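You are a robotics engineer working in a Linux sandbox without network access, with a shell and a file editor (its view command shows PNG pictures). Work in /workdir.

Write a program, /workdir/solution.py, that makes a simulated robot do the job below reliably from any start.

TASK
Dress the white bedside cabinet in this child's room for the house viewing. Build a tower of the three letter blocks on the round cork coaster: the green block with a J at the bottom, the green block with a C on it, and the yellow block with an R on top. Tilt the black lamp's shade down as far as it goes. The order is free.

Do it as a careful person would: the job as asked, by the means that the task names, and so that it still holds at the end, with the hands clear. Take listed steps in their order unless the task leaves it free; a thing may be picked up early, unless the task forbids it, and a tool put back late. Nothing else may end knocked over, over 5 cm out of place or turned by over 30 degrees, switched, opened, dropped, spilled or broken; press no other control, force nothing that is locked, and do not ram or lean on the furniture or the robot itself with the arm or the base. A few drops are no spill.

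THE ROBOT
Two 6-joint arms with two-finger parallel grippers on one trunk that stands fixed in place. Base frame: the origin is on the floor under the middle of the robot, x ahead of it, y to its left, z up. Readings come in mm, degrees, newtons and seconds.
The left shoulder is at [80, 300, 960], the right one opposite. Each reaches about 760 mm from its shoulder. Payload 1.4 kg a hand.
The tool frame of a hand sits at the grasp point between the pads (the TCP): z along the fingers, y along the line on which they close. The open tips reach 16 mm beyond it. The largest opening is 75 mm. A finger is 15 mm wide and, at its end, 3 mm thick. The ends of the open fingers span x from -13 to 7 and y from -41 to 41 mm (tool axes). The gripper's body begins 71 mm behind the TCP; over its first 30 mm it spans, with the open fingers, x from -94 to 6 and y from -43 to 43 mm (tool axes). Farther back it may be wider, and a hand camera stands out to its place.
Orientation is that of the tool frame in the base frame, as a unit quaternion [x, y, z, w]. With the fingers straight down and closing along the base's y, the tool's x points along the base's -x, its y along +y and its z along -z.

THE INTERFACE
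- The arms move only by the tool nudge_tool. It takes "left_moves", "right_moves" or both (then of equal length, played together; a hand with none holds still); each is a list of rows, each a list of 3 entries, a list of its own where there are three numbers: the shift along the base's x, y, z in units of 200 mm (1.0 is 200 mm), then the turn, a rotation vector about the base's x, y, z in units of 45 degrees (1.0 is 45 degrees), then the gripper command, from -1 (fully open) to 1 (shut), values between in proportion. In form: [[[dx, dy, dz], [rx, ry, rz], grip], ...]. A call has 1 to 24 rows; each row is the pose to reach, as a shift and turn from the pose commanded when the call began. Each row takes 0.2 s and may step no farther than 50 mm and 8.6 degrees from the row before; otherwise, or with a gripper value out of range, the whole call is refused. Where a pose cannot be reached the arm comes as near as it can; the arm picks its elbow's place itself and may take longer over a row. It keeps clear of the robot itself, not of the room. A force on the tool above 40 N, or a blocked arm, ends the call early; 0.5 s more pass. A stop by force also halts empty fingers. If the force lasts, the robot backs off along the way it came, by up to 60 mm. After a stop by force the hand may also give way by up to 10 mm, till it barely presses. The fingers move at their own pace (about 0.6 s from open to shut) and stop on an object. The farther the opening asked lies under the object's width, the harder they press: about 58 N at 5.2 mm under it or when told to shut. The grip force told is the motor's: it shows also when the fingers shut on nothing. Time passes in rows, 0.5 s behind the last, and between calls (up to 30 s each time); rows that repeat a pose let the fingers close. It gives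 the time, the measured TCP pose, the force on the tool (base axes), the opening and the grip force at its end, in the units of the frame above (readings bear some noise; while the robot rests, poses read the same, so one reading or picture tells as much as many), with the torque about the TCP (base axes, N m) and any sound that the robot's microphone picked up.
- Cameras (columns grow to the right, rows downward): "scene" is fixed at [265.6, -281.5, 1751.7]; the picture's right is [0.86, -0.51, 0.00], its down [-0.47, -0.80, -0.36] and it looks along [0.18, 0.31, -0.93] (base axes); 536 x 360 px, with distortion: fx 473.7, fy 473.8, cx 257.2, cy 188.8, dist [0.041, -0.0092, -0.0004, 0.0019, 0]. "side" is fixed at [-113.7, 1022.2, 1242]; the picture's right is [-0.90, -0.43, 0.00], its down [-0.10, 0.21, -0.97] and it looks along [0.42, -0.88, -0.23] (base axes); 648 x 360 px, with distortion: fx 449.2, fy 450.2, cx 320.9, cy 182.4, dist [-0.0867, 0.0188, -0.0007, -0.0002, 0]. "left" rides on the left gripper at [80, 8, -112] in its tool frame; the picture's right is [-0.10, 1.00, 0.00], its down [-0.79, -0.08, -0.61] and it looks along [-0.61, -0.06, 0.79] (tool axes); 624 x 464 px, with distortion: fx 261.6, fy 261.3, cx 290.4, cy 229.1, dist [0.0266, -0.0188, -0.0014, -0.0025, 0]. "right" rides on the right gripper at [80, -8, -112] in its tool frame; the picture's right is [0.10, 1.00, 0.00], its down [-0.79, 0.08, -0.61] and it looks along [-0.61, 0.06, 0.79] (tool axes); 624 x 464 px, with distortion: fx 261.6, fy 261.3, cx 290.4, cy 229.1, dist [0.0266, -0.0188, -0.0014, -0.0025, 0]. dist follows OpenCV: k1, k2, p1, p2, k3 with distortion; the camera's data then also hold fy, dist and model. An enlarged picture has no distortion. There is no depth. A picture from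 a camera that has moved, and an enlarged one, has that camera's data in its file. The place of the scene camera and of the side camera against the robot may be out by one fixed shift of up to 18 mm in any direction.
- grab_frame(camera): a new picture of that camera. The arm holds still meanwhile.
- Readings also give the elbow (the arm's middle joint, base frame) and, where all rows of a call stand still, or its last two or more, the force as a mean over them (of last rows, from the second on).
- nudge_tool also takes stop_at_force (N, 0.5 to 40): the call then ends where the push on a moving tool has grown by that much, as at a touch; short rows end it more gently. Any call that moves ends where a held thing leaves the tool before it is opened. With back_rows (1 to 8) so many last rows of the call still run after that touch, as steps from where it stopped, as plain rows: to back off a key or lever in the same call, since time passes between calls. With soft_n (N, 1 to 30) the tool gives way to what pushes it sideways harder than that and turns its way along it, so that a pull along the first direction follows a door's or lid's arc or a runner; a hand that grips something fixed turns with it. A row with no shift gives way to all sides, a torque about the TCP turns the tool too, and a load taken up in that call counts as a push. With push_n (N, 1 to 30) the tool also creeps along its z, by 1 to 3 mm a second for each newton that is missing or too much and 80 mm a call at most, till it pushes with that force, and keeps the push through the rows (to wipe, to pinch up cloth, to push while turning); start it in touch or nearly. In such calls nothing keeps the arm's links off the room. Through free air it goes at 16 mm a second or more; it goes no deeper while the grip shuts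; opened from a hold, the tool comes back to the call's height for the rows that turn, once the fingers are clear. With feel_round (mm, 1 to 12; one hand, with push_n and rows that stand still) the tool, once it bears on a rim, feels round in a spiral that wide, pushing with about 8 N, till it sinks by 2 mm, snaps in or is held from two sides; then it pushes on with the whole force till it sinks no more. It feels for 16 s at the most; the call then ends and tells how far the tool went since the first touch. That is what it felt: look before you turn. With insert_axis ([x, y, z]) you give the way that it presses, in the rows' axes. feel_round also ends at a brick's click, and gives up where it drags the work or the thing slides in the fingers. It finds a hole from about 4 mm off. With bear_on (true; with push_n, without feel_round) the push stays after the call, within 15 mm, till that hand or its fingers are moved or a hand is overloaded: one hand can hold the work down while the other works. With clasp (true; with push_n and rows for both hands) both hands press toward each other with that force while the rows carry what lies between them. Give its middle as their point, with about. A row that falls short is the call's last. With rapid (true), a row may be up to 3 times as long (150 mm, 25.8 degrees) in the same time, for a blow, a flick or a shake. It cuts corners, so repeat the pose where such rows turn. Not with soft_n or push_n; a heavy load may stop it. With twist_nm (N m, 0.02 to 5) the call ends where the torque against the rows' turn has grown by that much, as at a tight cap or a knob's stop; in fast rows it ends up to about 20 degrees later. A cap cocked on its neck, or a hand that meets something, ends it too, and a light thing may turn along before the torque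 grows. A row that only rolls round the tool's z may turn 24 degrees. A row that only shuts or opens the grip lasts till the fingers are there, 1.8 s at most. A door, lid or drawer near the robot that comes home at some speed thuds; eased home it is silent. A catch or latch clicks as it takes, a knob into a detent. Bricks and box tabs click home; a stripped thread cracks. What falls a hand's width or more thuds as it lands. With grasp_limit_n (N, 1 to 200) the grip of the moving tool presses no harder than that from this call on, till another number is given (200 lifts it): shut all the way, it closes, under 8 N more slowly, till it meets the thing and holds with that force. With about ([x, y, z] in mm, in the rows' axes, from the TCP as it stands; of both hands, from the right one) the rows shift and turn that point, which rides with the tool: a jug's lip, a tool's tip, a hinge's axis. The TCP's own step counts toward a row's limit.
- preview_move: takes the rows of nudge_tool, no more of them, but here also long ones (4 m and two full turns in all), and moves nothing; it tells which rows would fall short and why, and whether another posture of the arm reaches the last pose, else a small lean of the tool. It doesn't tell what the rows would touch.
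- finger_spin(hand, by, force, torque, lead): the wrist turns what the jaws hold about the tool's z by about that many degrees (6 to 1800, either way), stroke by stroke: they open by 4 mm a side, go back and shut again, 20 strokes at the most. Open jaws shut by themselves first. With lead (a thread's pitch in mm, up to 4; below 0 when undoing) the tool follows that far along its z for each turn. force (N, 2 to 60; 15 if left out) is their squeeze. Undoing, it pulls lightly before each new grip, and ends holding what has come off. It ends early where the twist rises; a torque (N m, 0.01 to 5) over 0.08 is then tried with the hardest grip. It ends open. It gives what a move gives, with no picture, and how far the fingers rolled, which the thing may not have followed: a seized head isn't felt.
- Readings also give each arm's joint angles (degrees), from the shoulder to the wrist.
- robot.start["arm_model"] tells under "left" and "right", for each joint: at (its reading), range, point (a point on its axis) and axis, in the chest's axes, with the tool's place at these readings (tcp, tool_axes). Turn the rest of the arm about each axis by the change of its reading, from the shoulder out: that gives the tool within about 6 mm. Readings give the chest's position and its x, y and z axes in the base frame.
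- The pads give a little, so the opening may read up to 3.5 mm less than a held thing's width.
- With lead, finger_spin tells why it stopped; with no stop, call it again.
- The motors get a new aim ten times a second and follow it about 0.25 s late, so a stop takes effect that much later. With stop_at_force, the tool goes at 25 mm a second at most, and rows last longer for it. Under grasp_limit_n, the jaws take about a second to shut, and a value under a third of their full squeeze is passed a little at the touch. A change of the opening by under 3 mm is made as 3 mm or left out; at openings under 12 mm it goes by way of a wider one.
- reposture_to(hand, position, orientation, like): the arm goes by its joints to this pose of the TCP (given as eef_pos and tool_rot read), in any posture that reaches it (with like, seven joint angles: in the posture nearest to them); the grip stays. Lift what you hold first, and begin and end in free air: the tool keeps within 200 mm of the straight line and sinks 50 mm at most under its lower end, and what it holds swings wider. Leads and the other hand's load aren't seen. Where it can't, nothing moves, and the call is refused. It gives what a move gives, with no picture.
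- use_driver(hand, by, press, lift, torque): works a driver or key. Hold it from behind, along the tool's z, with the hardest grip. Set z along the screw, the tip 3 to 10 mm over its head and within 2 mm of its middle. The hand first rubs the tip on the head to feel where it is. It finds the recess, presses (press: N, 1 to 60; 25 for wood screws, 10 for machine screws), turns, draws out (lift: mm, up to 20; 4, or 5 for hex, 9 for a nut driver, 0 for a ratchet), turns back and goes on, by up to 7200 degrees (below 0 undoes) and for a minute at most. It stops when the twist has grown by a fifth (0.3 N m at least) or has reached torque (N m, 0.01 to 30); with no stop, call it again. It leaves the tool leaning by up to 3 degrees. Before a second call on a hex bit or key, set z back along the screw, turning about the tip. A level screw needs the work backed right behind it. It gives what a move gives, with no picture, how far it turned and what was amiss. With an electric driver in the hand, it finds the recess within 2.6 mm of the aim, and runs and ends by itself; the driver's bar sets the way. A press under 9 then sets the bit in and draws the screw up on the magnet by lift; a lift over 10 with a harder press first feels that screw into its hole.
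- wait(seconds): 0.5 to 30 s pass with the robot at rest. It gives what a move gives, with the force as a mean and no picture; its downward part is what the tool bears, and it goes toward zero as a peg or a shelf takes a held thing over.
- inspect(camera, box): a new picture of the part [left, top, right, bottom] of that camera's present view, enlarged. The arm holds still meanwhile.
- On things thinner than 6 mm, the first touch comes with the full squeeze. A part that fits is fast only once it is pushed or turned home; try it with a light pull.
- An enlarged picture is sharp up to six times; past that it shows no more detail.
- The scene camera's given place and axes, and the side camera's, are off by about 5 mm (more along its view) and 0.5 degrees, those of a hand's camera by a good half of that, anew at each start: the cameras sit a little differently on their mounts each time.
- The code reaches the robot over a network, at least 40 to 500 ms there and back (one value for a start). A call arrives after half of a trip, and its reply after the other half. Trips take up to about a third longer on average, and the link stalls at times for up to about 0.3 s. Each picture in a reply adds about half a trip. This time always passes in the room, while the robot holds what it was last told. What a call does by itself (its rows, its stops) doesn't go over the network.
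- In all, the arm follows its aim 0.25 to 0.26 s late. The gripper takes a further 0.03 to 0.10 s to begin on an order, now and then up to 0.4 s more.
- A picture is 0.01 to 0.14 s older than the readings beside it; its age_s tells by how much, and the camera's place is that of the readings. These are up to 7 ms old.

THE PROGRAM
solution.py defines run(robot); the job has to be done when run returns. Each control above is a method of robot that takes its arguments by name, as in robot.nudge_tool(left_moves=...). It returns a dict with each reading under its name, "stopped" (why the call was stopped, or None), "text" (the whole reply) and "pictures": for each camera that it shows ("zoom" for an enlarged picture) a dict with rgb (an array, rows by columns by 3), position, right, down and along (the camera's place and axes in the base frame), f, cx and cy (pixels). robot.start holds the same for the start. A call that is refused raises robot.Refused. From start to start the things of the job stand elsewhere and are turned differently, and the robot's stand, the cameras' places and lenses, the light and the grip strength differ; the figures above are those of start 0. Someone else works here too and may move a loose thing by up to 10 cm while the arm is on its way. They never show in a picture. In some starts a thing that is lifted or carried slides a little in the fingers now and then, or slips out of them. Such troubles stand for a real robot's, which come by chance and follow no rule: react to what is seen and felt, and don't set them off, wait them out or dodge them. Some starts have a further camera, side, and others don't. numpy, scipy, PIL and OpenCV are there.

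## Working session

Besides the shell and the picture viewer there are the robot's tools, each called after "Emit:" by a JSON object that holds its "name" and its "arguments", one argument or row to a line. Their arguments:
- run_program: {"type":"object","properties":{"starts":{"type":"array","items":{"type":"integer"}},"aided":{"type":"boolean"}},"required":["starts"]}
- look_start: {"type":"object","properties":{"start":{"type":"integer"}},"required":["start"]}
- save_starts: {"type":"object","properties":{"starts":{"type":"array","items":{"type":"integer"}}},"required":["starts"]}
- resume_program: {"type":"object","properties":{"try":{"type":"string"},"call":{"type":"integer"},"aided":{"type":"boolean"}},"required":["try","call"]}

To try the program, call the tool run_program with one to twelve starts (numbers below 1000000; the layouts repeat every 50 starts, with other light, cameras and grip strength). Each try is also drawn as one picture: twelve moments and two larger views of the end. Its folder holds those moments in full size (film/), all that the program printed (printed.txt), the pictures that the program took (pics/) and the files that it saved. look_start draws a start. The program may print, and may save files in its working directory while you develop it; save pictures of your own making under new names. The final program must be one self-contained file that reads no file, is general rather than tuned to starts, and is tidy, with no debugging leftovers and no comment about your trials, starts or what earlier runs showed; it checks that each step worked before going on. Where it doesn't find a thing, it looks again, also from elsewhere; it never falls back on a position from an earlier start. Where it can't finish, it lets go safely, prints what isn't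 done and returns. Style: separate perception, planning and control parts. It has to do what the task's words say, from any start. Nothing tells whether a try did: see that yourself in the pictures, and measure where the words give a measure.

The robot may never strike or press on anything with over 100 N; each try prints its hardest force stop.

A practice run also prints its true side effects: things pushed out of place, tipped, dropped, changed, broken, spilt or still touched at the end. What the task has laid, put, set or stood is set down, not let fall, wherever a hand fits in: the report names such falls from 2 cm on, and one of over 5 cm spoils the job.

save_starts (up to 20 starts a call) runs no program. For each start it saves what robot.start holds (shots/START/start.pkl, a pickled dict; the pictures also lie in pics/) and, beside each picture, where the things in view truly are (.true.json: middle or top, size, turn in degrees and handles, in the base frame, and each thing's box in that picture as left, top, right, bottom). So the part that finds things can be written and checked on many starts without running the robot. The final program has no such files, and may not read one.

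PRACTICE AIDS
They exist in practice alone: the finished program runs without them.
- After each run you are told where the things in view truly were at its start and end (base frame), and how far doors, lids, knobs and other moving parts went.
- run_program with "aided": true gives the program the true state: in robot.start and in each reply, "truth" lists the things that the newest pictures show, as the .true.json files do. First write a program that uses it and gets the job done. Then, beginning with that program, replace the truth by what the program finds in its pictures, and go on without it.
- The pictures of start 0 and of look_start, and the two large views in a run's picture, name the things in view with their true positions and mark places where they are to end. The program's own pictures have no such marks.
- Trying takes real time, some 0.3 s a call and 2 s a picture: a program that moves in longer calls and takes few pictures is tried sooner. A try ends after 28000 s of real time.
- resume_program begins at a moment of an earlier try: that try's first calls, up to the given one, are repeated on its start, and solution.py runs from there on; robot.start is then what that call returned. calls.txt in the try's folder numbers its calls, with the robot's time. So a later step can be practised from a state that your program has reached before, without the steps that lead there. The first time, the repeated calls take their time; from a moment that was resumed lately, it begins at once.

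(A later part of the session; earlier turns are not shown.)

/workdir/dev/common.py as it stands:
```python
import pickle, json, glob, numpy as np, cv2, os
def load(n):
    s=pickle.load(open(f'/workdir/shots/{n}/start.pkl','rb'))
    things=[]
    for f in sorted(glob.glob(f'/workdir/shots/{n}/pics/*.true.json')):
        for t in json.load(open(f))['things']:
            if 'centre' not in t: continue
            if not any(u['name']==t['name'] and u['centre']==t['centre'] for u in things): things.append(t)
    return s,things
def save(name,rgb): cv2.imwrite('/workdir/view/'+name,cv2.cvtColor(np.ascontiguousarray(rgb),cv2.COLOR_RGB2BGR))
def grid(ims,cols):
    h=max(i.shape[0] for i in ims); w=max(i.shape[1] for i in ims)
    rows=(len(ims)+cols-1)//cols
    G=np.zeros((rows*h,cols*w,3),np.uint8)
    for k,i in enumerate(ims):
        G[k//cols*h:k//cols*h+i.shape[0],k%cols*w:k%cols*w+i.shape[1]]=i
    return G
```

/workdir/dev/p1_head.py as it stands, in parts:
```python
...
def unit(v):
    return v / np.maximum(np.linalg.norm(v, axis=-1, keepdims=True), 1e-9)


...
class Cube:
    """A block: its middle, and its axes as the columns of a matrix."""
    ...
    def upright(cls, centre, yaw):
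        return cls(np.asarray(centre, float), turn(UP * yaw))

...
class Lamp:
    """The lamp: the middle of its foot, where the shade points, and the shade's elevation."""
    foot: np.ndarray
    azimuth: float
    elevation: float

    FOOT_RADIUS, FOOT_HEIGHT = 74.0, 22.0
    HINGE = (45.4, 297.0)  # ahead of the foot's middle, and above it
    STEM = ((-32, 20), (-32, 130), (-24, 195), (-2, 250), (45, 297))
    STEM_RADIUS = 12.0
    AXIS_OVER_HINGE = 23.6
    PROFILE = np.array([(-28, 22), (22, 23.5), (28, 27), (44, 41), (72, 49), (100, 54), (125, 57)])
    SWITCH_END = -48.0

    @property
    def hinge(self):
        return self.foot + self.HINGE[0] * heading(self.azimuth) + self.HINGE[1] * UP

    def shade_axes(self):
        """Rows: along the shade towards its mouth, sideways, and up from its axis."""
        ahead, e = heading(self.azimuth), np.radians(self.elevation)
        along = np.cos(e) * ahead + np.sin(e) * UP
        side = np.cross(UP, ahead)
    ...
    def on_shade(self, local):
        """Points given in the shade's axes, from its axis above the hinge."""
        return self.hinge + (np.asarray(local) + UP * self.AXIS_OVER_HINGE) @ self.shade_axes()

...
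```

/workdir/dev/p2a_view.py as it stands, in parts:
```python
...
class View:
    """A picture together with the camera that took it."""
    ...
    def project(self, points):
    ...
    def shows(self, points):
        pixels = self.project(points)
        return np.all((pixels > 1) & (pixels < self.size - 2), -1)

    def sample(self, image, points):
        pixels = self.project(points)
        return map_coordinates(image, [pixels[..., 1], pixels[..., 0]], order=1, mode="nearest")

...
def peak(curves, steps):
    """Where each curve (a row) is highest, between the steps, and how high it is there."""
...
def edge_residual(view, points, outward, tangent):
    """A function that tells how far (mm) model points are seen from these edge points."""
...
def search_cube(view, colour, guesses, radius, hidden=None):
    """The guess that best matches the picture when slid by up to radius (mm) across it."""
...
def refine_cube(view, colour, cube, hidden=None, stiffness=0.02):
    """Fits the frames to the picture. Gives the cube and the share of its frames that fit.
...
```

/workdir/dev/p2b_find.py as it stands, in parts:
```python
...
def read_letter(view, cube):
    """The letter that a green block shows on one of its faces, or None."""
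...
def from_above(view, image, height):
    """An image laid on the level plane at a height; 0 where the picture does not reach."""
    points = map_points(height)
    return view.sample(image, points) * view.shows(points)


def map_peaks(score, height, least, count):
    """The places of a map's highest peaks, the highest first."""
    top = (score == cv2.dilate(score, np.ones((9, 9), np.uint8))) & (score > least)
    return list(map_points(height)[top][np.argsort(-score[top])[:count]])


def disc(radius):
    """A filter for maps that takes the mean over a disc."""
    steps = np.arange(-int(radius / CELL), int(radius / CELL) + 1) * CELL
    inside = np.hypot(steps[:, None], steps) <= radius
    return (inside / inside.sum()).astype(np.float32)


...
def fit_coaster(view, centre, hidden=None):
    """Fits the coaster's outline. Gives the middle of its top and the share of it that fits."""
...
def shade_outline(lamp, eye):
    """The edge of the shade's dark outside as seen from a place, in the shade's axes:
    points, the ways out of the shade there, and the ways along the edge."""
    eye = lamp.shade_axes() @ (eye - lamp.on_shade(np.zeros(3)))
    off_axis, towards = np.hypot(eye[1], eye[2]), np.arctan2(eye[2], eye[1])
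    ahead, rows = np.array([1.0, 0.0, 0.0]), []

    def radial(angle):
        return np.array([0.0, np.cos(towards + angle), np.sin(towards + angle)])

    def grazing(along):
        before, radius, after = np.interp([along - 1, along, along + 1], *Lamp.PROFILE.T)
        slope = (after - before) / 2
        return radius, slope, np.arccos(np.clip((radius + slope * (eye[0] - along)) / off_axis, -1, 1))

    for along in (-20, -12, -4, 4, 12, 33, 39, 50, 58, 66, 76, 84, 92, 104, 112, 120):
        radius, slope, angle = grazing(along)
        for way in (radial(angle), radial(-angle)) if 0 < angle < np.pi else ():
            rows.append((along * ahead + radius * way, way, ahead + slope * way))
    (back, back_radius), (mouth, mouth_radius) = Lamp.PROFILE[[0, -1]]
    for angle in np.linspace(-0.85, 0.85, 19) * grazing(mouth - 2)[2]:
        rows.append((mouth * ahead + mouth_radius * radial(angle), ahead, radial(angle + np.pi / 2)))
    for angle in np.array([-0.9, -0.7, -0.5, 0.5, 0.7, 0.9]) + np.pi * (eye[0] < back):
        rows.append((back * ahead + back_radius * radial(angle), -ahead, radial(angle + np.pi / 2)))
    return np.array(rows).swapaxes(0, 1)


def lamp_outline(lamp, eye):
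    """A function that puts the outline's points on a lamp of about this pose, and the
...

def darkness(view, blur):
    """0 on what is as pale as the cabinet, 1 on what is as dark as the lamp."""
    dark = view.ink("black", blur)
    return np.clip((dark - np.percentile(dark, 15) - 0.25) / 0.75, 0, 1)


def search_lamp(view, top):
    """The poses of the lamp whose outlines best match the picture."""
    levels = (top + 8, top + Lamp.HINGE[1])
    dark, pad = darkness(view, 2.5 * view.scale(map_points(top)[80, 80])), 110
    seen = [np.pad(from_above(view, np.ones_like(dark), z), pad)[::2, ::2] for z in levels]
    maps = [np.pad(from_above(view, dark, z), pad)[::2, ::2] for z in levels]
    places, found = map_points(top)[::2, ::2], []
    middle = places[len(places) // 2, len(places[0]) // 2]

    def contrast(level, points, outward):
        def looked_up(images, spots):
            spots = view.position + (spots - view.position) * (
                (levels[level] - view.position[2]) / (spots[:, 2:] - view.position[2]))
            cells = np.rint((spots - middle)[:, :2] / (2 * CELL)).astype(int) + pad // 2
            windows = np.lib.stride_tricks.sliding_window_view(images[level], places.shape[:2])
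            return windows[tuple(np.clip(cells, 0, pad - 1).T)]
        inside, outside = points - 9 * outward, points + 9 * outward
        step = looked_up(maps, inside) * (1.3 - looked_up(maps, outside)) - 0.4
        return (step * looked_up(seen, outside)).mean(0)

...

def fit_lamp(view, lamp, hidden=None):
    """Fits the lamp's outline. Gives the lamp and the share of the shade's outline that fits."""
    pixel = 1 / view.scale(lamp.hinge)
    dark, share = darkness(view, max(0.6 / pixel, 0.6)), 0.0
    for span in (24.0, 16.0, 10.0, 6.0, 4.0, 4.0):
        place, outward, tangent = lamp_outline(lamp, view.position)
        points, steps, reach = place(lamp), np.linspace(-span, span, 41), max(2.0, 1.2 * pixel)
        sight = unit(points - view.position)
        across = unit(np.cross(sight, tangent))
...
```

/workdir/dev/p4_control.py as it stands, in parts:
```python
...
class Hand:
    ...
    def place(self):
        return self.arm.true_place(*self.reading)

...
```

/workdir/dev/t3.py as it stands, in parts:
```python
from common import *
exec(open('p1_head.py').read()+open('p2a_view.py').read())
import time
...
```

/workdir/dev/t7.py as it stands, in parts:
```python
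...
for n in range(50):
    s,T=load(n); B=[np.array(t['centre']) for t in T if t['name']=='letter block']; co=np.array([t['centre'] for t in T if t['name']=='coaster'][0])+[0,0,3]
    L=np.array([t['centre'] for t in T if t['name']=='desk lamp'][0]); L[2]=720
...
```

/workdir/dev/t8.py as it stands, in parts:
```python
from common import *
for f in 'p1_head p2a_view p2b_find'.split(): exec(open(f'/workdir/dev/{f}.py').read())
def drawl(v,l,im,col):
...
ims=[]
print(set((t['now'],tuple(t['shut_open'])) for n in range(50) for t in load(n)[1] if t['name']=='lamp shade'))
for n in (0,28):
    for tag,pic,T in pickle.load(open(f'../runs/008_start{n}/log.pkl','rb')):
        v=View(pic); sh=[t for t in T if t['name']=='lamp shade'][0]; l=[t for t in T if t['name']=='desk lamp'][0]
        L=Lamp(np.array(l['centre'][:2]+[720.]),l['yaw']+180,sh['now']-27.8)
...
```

View /workdir/view/z.png

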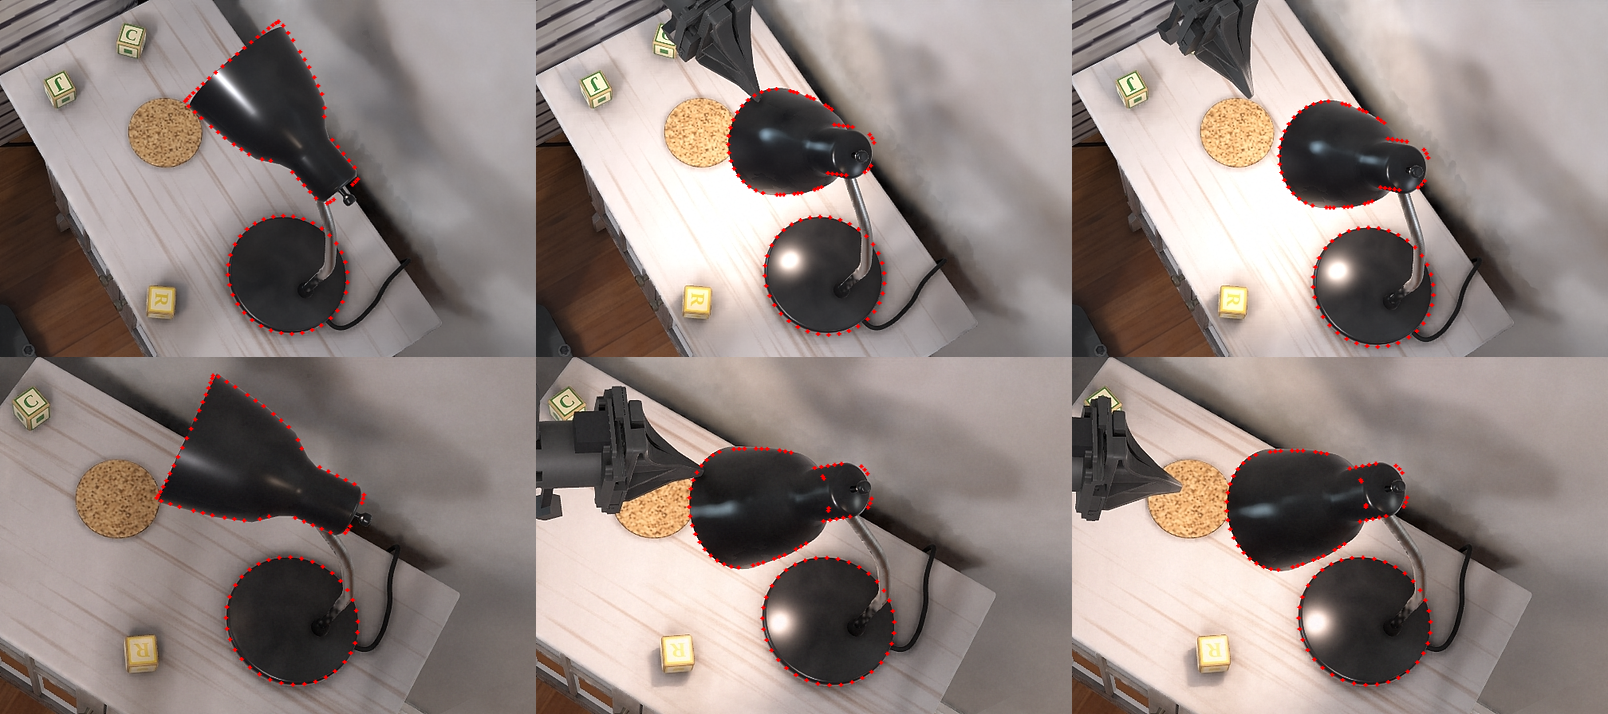

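```bash
cd /workdir/dev; cat > t9.py <<'EOF'
from common import *
for f in 'p1_head p2a_view p2b_find'.split(): exec(open(f'/workdir/dev/{f}.py').read())
np.set_printoptions(precision=1,suppress=True)
data=[]
for n in (0,28):
    for tag,pic,T in pickle.load(open(f'../runs/008_start{n}/log.pkl','rb')):
        if tag in (-54,-62,-66,-70): continue
        v=View(pic); sh=[t for t in T if t['name']=='lamp shade'][0]; l=[t for t in T if t['name']=='desk lamp'][0]
        L=Lamp(np.array(l['centre'][:2]+[720.]),l['yaw']+180,sh['now']-27.8)
        if tag=='start':
            off=[]
            for k,t in enumerate([t for t in T if t['name']=='letter block']):
                X=np.array(t['centre']); col='green' if k<2 else 'yellow'
                if not v.shows(X): continue
                c,q=refine_cube(v,col,search_cube(v,col,[Cube.upright(X,t['yaw'])],30)); print(n,k,c.centre-X,q)
            X=np.array([t['top'] for t in T if t['name']=='coaster' and 'top' in t][0]); c,q=fit_coaster(v,X); print('co',c-X,q)
        data.append((n,v,L,darkness(v,0.8)))
# joint fit
P0=Lamp.PROFILE.copy()
def setp(x):
    P=P0.copy(); P[:,1]+=x[6:13]; P[0,0]+=x[13]; P[-1,0]+=x[14]; Lamp.PROFILE=P
    Lamp.AXIS_OVER_HINGE=23.6+x[15]; Lamp.FOOT_RADIUS=74+x[17]
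def lampof(n,L,x): return Lamp(L.foot+(x[0:3] if n==0 else x[3:6]),L.azimuth+x[18],L.elevation+x[16])
x=np.zeros(19); x[:6]=(3,2,0,2,10,0)
for span in (8,6,4,3,3):
    obs=[]; setp(x)
    for n,v,L,dark in data:
        l=lampof(n,L,x); place,outward,tangent=lamp_outline(l,v.position); pts=place(l); steps=np.linspace(-span,span,41)
        across=unit(np.cross(unit(pts-v.position),tangent)); outward=across*np.sign(np.sum(across*outward,-1))[:,None]
        line=pts[:,None]+steps[:,None]*outward[:,None]
        raw=v.ink('black',0.8)
        fall=np.exp(-v.sample(raw,line+1.2*outward[:,None]))-np.exp(-v.sample(raw,line-1.2*outward[:,None]))
        o,c=peak(gaussian_filter1d(fall,1.5,axis=1),steps); good=c>20
        obs.append((n,v,L,good,edge_residual(v,(pts+o[:,None]*outward)[good],outward[good],tangent[good]),len(pts)))
    def res(y):
        setp(y); r=[]
        for n,v,L,good,miss,k in obs:
            l=lampof(n,L,y); p=lamp_outline(l,v.position)[0](l)
            r.append(miss(p[good]) if len(p)==k else np.zeros(good.sum()))
        return np.append(np.concatenate(r),0.1*y[6:])
    f=least_squares(res,x,loss='cauchy',f_scale=0.2*span,max_nfev=8); x=f.x
    print(x,np.median(np.abs(f.fun)))
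setp(x); print(Lamp.PROFILE.tolist())
EOF
python t9.py
```

```text
0 0 [ 11.   14.9 -30.1] 0.2916666666666667
0 1 [  9.9   6.8 -16.7] 0.0
0 2 [-0.1 -0.4 28.1] 1.0
co [ 6.   3.4 -9.4] 0.9222222222222223
28 1 [ 4.9 16.8 -6.4] 0.3055555555555556
28 2 [-13.7   7.4  54.8] 0.4861111111111111
co [-4.4  9.7 14.8] 0.9666666666666667
[ 4.4  2.7 -7.3  0.  11.1  3.3 -0.7 -0.5  2.3  0.8  0.1  0.3  0.9  2.6
 -3.9 -2.2  0.6 -0.5  0.3] 0.48285844531322075
[ 13.8   5.8 -38.2   9.1   9.7 -21.1   0.9  -0.5   2.6   1.4   1.4   1.1
   3.2   0.9  -0.5   2.3  -0.5   1.6  -0.7] 0.3311271441004515
[ 13.7   5.8 -37.9   8.9   9.7 -20.5   0.9  -0.7   2.6   1.4   1.4   1.2
   3.2   1.   -0.5   2.2  -0.5   1.6  -0.7] 0.357350199162891
[ 14.    5.9 -38.8   9.3   9.6 -21.3   0.9  -0.7   2.5   1.5   1.4   1.1
   3.2   1.   -0.4   2.4  -0.5   1.7  -0.7] 0.3456173277997019
[ 14.    5.9 -39.    9.3   9.6 -21.5   0.9  -0.7   2.4   1.5   1.4   1.2
   3.2   0.9  -0.4   2.4  -0.5   1.7  -0.7] 0.3450849530880674
[[-27.050703444545768, 22.91267094149607], [22.0, 22.847356010864896], [28.0, 29.4429475893649], [44.0, 42.47631911929705], [72.0, 50.42423046496822], [100.0, 55.16951001341731], [124.61177879342343, 60.23079188881319]]
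```

```bash
cd /workdir/dev; python t4.py | grep scene; python - <<'EOF'
import pickle
for e in pickle.load(open('../runs/007_start0/log.pkl','rb')): print(e['tag'],e['cam'],e['pic']['rgb'].shape,e['pic']['f'])
EOF
cat > t10.py <<'EOF'
from common import *
for f in 'p1_head p2a_view p2b_find'.split(): exec(open(f'/workdir/dev/{f}.py').read())
ims=[]
for n in (0,1,4,27):
    for e in pickle.load(open(f'../runs/007_start{n}/log.pkl','rb')):
        if e['cam']=='scene': ims.append(cv2.resize(e['pic']['rgb'],None,fx=.6,fy=.6))
save('z.png',grid(ims,5))
EOF
python t10.py
```

```text
0 0 scene q 0.88 [ 5.  -1.   1.7] [-0.3  0.2  0.2]
0 1 scene q 1.0 [ 4.  -2.2  1.6] [-0.  -0.1  0.4]
0 2 scene q 1.0 [2.8 2.  1.9] [0.1 0.7 0.3]
1 0 scene q 1.0 [ 1.8  6.1 27.1] [ 0.4  0.5 -0.2]
1 1 scene q 0.75 [ 0.3  8.7 24.6] [-0.3  0.9 -0.2]
1 2 scene q 1.0 [ 2.2  7.4 35.6] [ 2.6 -2.7  0.1]
4 0 scene q 0.67 [  0.8 -19.8  12.3] [1.2 0.3 0.4]
4 1 scene q 0.76 [  0.2 -19.2  11.1] [0.8 0.3 0.1]
4 2 scene q 1.0 [  0.6 -15.8  17.1] [-0.3  0.7  0.1]
27 0 scene q 0.58 [11.1 -6.4 17.4] [-0.4  0.6  0.3]
27 1 scene q 0.5 [10.1 -7.2 18.2] [-0.4  0.6  0.5]
27 2 scene q 0.71 [11.3 -4.5 11.9] [-0.3 -1.3  1. ]
0 scene (357, 536, 3) 2823.6
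1 scene (357, 536, 3) 2827.5
2 scene (357, 536, 3) 2831.5
coaster scene (357, 536, 3) 2455.6
shade scene (357, 536, 3) 1015.6
0 left (458, 624, 3) 1006.6
0 left (458, 624, 3) 808.1
0 left (458, 624, 3) 779.0
1 left (458, 624, 3) 772.5
2 left (458, 624, 3) 798.0
coaster left (458, 624, 3) 514.6
```

View /workdir/view/z.png

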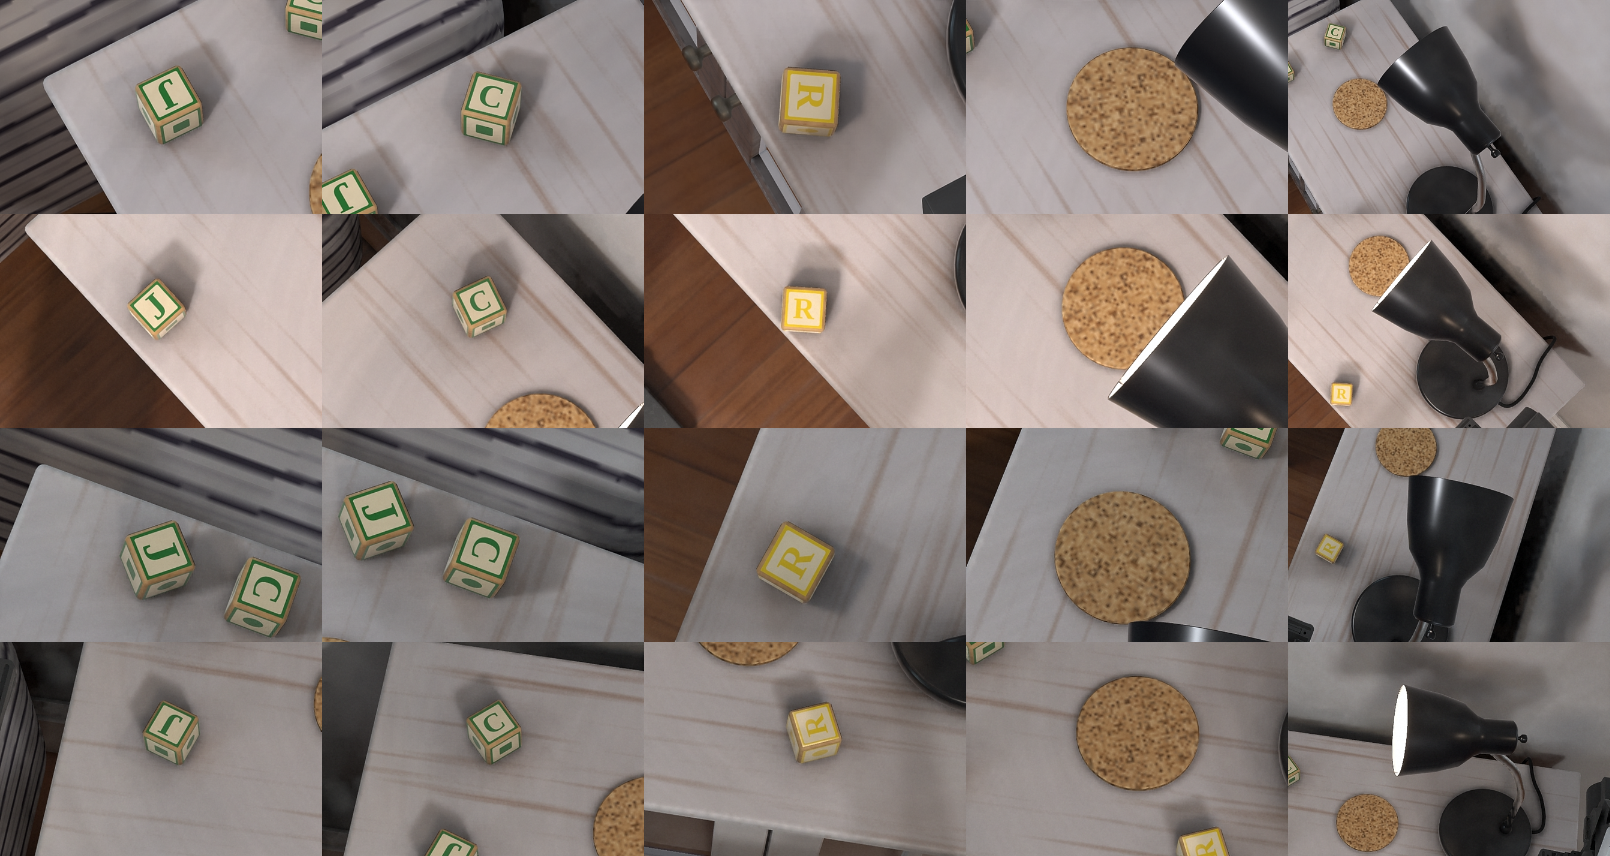

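```bash
cd /workdir/dev; cat > t9.py <<'EOF'
from common import *
for f in 'p1_head p2a_view p2b_find'.split(): exec(open(f'/workdir/dev/{f}.py').read())
np.set_printoptions(precision=1,suppress=True)
data=[]; Z={0:1.7,1:25.5,4:11.7,27:17.5}
for n in Z:
    s,T=load(n); l=[t for t in T if t['name']=='desk lamp'][0]; B=[t for t in T if t['name']=='letter block']
    for e in pickle.load(open(f'../runs/007_start{n}/log.pkl','rb')):
        v=View(e['pic'])
        if e['tag']=='coaster' and e['cam']=='scene':
            X=np.array([t['centre'] for t in T if t['name']=='coaster'][0])+[0,0,3]; c,q=fit_coaster(v,X); print(n,'co',c-X,q,Z[n])
        if e['tag']=='shade': data.append((n,v,Lamp(np.array(l['centre'][:2]+[720.]),l['yaw']+180,5.2)))
        if e['tag'] in (0,1):
            X=np.array(B[e['tag']]['centre']); c,q=refine_cube(v,'green',search_cube(v,'green',[Cube.upright(X,y) for y in range(0,90,5)],30 if e['cam']=='scene' else 18))
            print('   letter',e['cam'],'JC'[e['tag']],read_letter(v,c),round(q,2))
for tag,pic,T in pickle.load(open(f'../runs/008_start0/log.pkl','rb')):
    if tag in (-54,-62,-66,-70,-50): continue
    v=View(pic); sh=[t for t in T if t['name']=='lamp shade'][0]; l=[t for t in T if t['name']=='desk lamp'][0]
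    data.append((0,v,Lamp(np.array(l['centre'][:2]+[720.]),l['yaw']+180,sh['now']-27.8)))
P0=Lamp.PROFILE.copy(); N=list(Z)
def setp(x):
    P=P0.copy(); P[:,1]+=x[8:15]; P[0,0]+=x[15]; P[-1,0]+=x[16]; Lamp.PROFILE=P
    Lamp.AXIS_OVER_HINGE=23.6+x[17]; Lamp.FOOT_RADIUS=74+x[19]
def lampof(n,L,x): k=N.index(n); return Lamp(L.foot+(x[2*k],x[2*k+1],Z[n]),L.azimuth+x[20],L.elevation+x[18])
x=np.zeros(21); x[:8]=(3,2,2,7,0,-16,11,-4)
for span in (8,6,4,3,3):
    obs=[]; setp(x)
    for n,v,L in data:
        l=lampof(n,L,x); place,outward,tangent=lamp_outline(l,v.position); pts=place(l); steps=np.linspace(-span,span,41)
        across=unit(np.cross(unit(pts-v.position),tangent)); outward=across*np.sign(np.sum(across*outward,-1))[:,None]
        line=pts[:,None]+steps[:,None]*outward[:,None]
        raw=v.ink('black',0.8)
        fall=np.exp(-v.sample(raw,line+1.2*outward[:,None]))-np.exp(-v.sample(raw,line-1.2*outward[:,None]))
        o,c=peak(gaussian_filter1d(fall,1.5,axis=1),steps); good=(c>15)&v.shows(pts)
        obs.append((n,v,L,good,edge_residual(v,(pts+o[:,None]*outward)[good],outward[good],tangent[good]),len(pts)))
    def res(y):
        setp(y); r=[]
        for n,v,L,good,miss,k in obs:
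            l=lampof(n,L,y); p=lamp_outline(l,v.position)[0](l)
            r.append(miss(p[good]) if len(p)==k else np.zeros(good.sum()))
        return np.append(np.concatenate(r),0.1*y[8:])
    f=least_squares(res,x,loss='cauchy',f_scale=0.2*span,max_nfev=8); x=f.x
    print(x,np.median(np.abs(f.fun)))
setp(x); print(np.round(Lamp.PROFILE,1).tolist())
EOF
python t9.py
```

```text
   letter scene J J 0.88
   letter scene C C 1.0
0 co [ 5.8  2.6 -8.6] 0.9444444444444445 1.7
   letter left J None 0.0
   letter left J None 0.18
   letter left J None 0.0
   letter left C C 0.92
   letter scene J J 1.0
   letter scene C C 0.75
1 co [ 1.6  9.2 23.6] 0.7444444444444445 25.5
   letter left J None 0.0
   letter left J None 0.0
   letter left J None 0.0
   letter left C C 0.92
   letter scene J J 0.67
   letter scene C C 0.76
4 co [  0.9 -15.8   3.3] 0.9666666666666667 11.7
   letter left J J 0.92
   letter left J None 0.0
   letter left J None 0.29
   letter left C C 1.0
   letter scene J J 0.58
   letter scene C C 0.5
27 co [13.4 -5.3  8.5] 1.0 17.5
   letter left J J 1.0
   letter left J J 1.0
   letter left J J 0.88
   letter left C C 0.92
[  1.5   2.2   1.4  10.5  -0.7 -11.1   6.8  -2.5  -1.1  -1.6   4.9   0.6
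  -0.1   0.2  -0.5   0.9  -6.   -4.    1.   -1.4   0.6] 0.4102682107751032
[  1.4   2.3   1.1  11.6  -0.9 -10.3   6.8  -4.2  -0.9  -1.7   3.2   1.3
  -0.3   0.3  -0.    0.1  -7.2  -4.1   1.3  -1.4   0.6] 0.2949145687261051
[  1.5   2.3   0.8  12.   -1.  -10.    6.5  -4.1  -0.6  -1.9   4.7   0.7
   0.2   0.1  -0.2  -0.2  -6.8  -4.7   1.8  -1.4   0.5] 0.25639918873864614
[ 1.4  2.4  0.8 12.1 -1.  -9.9  6.6 -3.9 -0.5 -1.9  4.5  0.9 -0.1 -0.
  0.3 -0.4 -7.4 -4.6  1.3 -1.4  0.5] 0.37470880973747767
[ 1.4  2.4  0.8 12.1 -1.  -9.9  6.6 -3.9 -0.6 -1.8  5.7  0.3  0.1 -0.2
  0.3 -0.4 -7.4 -4.6  1.3 -1.4  0.5] 0.37200478728345987
[[-28.4, 21.4], [22.0, 21.7], [28.0, 32.7], [44.0, 41.3], [72.0, 49.1], [100.0, 53.8], [117.6, 57.3]]
```

```bash
cd /workdir/dev; sed -i 's/Z={0:1.7,1:25.5,4:11.7,27:17.5}/Z={0:-7.5,1:16.5,4:2.7,27:8.5}/' t9.py; python t9.py | tail -4; cat >> t9.py <<'EOF'
ims=[]
for n,v,L in data[:4]+data[-2:]:
    l=lampof(n,L,x); im=v.rgb.astype(np.uint8).copy()
    for u in v.project(lamp_outline(l,v.position)[0](l)): cv2.circle(im,(int(u[0]*16),int(u[1]*16)),20,(255,0,0),-1,cv2.LINE_AA,4)
    ims.append(im)
save('z.png',grid(ims,3))
EOF
python t9.py >/dev/null
```

```text
   0.1  -0.1   0.6   0.2  -5.8  -2.9   1.1  -0.7   0.2] 0.2786505505407172
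[ 4.2  3.2  2.  11.  -0.1 -9.9 10.6 -5.7 -0.3 -1.8  4.2  0.8  0.3  0.1
  0.8  0.1 -6.  -2.8  0.9 -0.7  0.2] 0.3208660287412968
[[-27.9, 21.7], [22.0, 21.7], [28.0, 31.2], [44.0, 41.8], [72.0, 49.3], [100.0, 54.1], [119.0, 57.8]]
```

View /workdir/view/z.png

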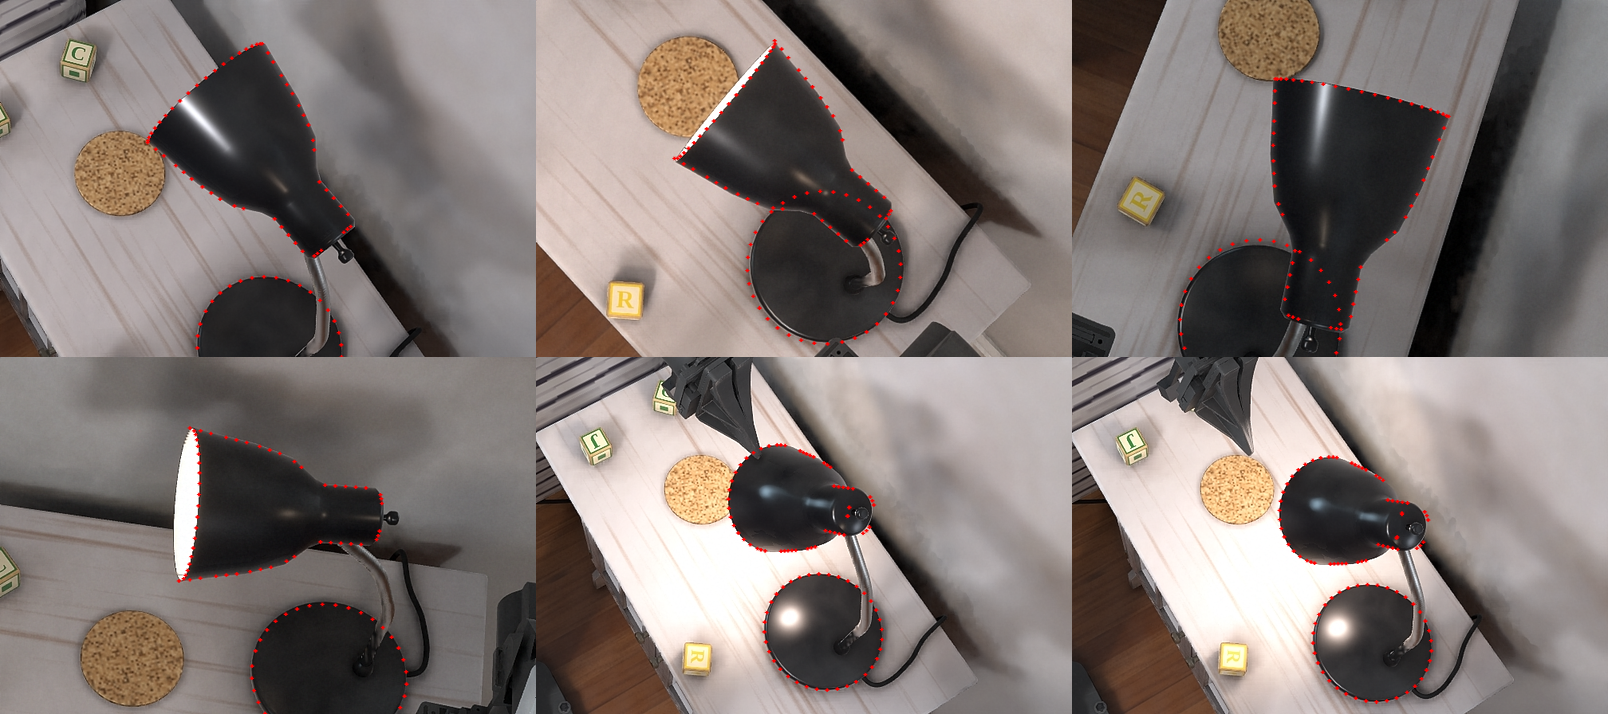

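```bash
cd /workdir/dev; python - <<'EOF'
import re
s=open('p1_head.py').read()
s=s.replace("AXIS_OVER_HINGE = 23.6","AXIS_OVER_HINGE = 21.5")
s=s.replace("[(-28, 22), (22, 23.5), (28, 27), (44, 41), (72, 49), (100, 54), (125, 57)]","[(-28, 22), (22, 22), (29, 31), (44, 41.5), (72, 49), (100, 54), (119, 57.5)]")
s=s.replace("    SWITCH_END = -48.0\n","    SWITCH_END = -48.0\n    LOWEST = -58.0  # the shade's elevation at its lower stop\n")
open('p1_head.py','w').write(s)
s=open('p2b_find.py').read()
s=s.replace("(-20, -12, -4, 4, 12, 33, 39, 50, 58, 66, 76, 84, 92, 104, 112, 120)","(-20, -12, -4, 4, 12, 33, 39, 50, 58, 66, 76, 84, 92, 103, 109, 115)")
a=s.index("def darkness("); b=s.index("def fit_lamp(")
s=s[:a]+'''def darkness(view, blur):
    """0 on what is as pale as the cabinet or the wall, 1 on what is as dark as the lamp."""
    dark = view.ink("black", blur)
    return np.clip((dark - np.percentile(dark, 35) - 0.15) / 0.75, 0, 1)


def search_lamp(view, top):
    """Poses of the lamp: at each dark disc on the top, the shade that matches best."""
    dark = darkness(view, 1.0)
    pale = from_above(view, 1 - dark, top + 12)
    whole, wider = (cv2.filter2D(pale, -1, disc(Lamp.FOOT_RADIUS + d)) for d in (-2, 14))
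    seen = cv2.filter2D(from_above(view, np.ones_like(dark), top), -1, disc(Lamp.FOOT_RADIUS))

    def match(lamp):
        points, outward, _ = shade_outline(lamp, view.position)
        inside, outside = (lamp.on_shade(points + d * outward) for d in (-11, 11))
        step = view.sample(dark, inside) * (1.5 - view.sample(dark, outside)) - 0.5
        return np.mean(step * view.shows(outside))

    for foot in map_peaks((3 * wider - 3.2 * whole) * (seen > 0.6), top, 0.1, 5):
        yield max((Lamp(foot, azimuth, elevation) for azimuth in np.arange(0.0, 360.0, 8.0)
                   for elevation in (5.0, -25.0, -55.0)), key=match)


'''+s[b:]
open('p2b_find.py','w').write(s)
EOF
cat > t7.py <<'EOF'
from common import *
import time,sys
for f in 'p1_head p2a_view p2b_find'.split(): exec(open(f'/workdir/dev/{f}.py').read())
np.set_printoptions(precision=1,suppress=True)
cam=sys.argv[1]
for n in range(0,50,int(sys.argv[2])):
    s,T=load(n); co=np.array([t['centre'] for t in T if t['name']=='coaster'][0])+[0,0,3]
    L=np.array([t['centre'] for t in T if t['name']=='desk lamp'][0]); L[2]=720
    if cam not in s['pictures']: continue
    v=View(s['pictures'][cam])
    t0=time.time(); F=[fit_lamp(v,l) for l in search_lamp(v,720.)]
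    if not F: print(n,'none'); continue
    l,ql=max(F,key=lambda a:a[1])
    print(n,np.round((l.foot-L)[:2]),round(l.azimuth,1),round(l.elevation,1),[round(float(a[1]),2) for a in F],round(time.time()-t0,1))
EOF
python t7.py scene 1
```

```text
0 [2. 2.] 99.1 7.7 [0.82, 0.26, 0.19, 0.47, 0.25] 0.8
1 [ 7. 10.] 99.2 4.6 [0.28, 0.88, 0.14, 0.26, 0.18] 0.8
2 [-2. -4.] 98.6 6.1 [0.77, 0.14, 0.26, 0.07, 0.0] 0.8
3 [-6. -3.] 99.4 7.3 [0.89, 0.25, 0.23, 0.18, 0.18] 0.8
4 [ -1. -12.] 97.7 3.6 [0.13, 0.21, 0.84, 0.28, 0.18] 0.8
5 [10. 11.] 98.9 5.2 [0.77, 0.28, 0.11, 0.25, 0.25] 0.8
6 [11. -7.] 96.4 0.7 [0.93, 0.23, 0.16, 0.49, 0.37] 0.8
7 [1. 3.] 97.2 4.7 [0.88, 0.0, 0.32, 0.21, 0.42] 0.7
8 [13.  8.] 97.6 5.1 [0.84, 0.07, 0.18, 0.16, 0.16] 0.8
9 [9. 3.] 98.4 6.2 [0.93, 0.25, 0.44, 0.3, 0.23] 0.8
10 [8. 0.] 97.8 6.1 [0.86, 0.33, 0.0, 0.07, 0.19] 0.8
11 [0. 6.] 98.7 6.2 [0.25, 0.84, 0.21, 0.21, 0.39] 0.8
12 [10. -6.] 97.6 4.6 [0.79, 0.54, 0.37, 0.23, 0.4] 0.8
13 [ 3. -7.] 98.3 5.4 [0.93, 0.42, 0.44, 0.23, 0.37] 0.8
14 [9. 2.] 98.5 5.3 [0.4, 0.81, 0.35, 0.0, 0.23] 0.7
15 [-2. 12.] 98.2 6.1 [0.72, 0.23, 0.17, 0.23, 0.33] 0.8
16 [1. 6.] 97.9 5.6 [0.98, 0.05, 0.4, 0.16, 0.25] 0.8
17 [11. 15.] 97.8 6.1 [0.96, 0.23, 0.18, 0.0, 0.19] 0.8
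18 [ -1. -15.] 97.9 4.4 [0.77, 0.26, 0.25, 0.11, 0.4] 0.8
19 [ -3. -10.] 97.6 3.0 [0.23, 0.88, 0.14, 0.32, 0.26] 0.8
20 [ 4. -3.] 97.0 3.7 [0.81, 0.25, 0.12, 0.0, 0.42] 0.8
21 [-5.  9.] 98.9 7.0 [0.77, 0.28, 0.12, 0.26, 0.25] 0.8
22 [-15.   0.] 97.8 7.0 [0.89, 0.14, 0.05, 0.25, 0.25] 0.8
23 [-1.  6.] 96.3 0.3 [0.72, 0.23, 0.26, 0.18, 0.16] 0.8
24 [-8. -1.] 97.9 4.0 [0.35, 0.14, 0.14, 0.82, 0.09] 0.8
25 [-156.  642.] 296.7 8.9 [0.18, 0.25, 0.19, 0.26, 0.21] 0.8
26 [2. 8.] 97.6 4.8 [0.93, 0.14, 0.4, 0.18, 0.28] 0.8
27 [17. -5.] 99.3 7.2 [0.89, 0.18, 0.16, 0.44, 0.15] 0.8
28 [ 1. 11.] 97.7 3.6 [0.93, 0.25, 0.18, 0.23, 0.32] 0.8
29 [-5.  0.] 98.2 5.6 [0.65, 0.14, 0.21, 0.18, 0.35] 0.8
30 [-3. -1.] 98.1 5.2 [0.23, 0.25, 0.35, 0.86, 0.11] 0.8
31 [ 0. 11.] 90.7 -53.7 [0.28, 0.28, 0.47, 0.0, 0.19] 0.8
32 [ 9. 11.] 98.0 5.2 [0.84, 0.32, 0.47, 0.11, 0.18] 0.8
33 [  2. -10.] 96.9 0.8 [0.77, 0.25, 0.18, 0.23, 0.35] 0.8
34 [10.  8.] 98.0 3.7 [0.91, 0.23, 0.26, 0.44, 0.25] 0.8
35 [-6.  3.] 98.0 5.4 [0.75, 0.3, 0.3, 0.19, 0.14] 0.8
36 [-4. -2.] 97.1 2.9 [0.26, 0.79, 0.12, 0.25, 0.25] 0.8
37 [-9. -1.] 97.3 3.7 [0.95, 0.26, 0.19, 0.0, 0.16] 0.8
38 [  8. -16.] 99.3 3.5 [0.72, 0.3, 0.12, 0.46, 0.16] 0.8
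39 [3. 2.] 98.1 4.4 [0.91, 0.23, 0.32, 0.11, 0.37] 0.8
40 [9. 2.] 97.8 3.2 [0.93, 0.09, 0.47, 0.19, 0.18] 0.7
41 [ 8. -2.] 98.0 5.1 [0.91, 0.21, 0.12, 0.19, 0.0] 0.7
42 [6. 1.] 98.2 5.3 [0.82, 0.19, 0.16, 0.18, 0.26] 0.8
43 [9. 2.] 97.8 6.2 [0.93, 0.23, 0.0, 0.11, 0.21] 0.8
44 [ 1. 13.] 96.8 4.2 [0.88, 0.19, 0.12, 0.32, 0.21] 0.8
45 [ -1. -13.] 97.1 2.7 [0.84, 0.26, 0.25, 0.26, 0.23] 0.8
46 [9. 6.] 97.5 5.8 [0.89, 0.35, 0.12, 0.33, 0.0] 0.7
47 [62. 75.] 214.2 -31.7 [0.26, 0.0, 0.0, 0.0, 0.0] 0.6
48 [-158.  621.] 288.5 -44.7 [0.19, 0.18, 0.16, 0.16, 0.28] 0.8
49 [-9.  6.] 97.6 2.2 [0.26, 0.74, 0.33, 0.26, 0.09] 0.8
```

```bash
cd /workdir/dev; cat > t10.py <<'EOF'
from common import *
import sys
for f in 'p1_head p2a_view p2b_find'.split(): exec(open(f'/workdir/dev/{f}.py').read())
ims=[];ds=[]
for n in map(int,sys.argv[2:]):
    s,T=load(n); v=View(s['pictures'][sys.argv[1]]); im=v.rgb.astype(np.uint8).copy()
    d=(np.repeat(darkness(v,1.0)[...,None],3,2)*255).astype(np.uint8)
    for l in search_lamp(v,720.):
        for u in v.project(lamp_outline(l,v.position)[0](l)): cv2.circle(d,(int(u[0]*16),int(u[1]*16)),16,(255,0,0),-1,cv2.LINE_AA,4)
    ims.append(im); ds.append(d)
save('z.png',grid(ims+ds,len(ims)))
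EOF
python t10.py scene 25 31 47 48
```

```text
(no output)
```

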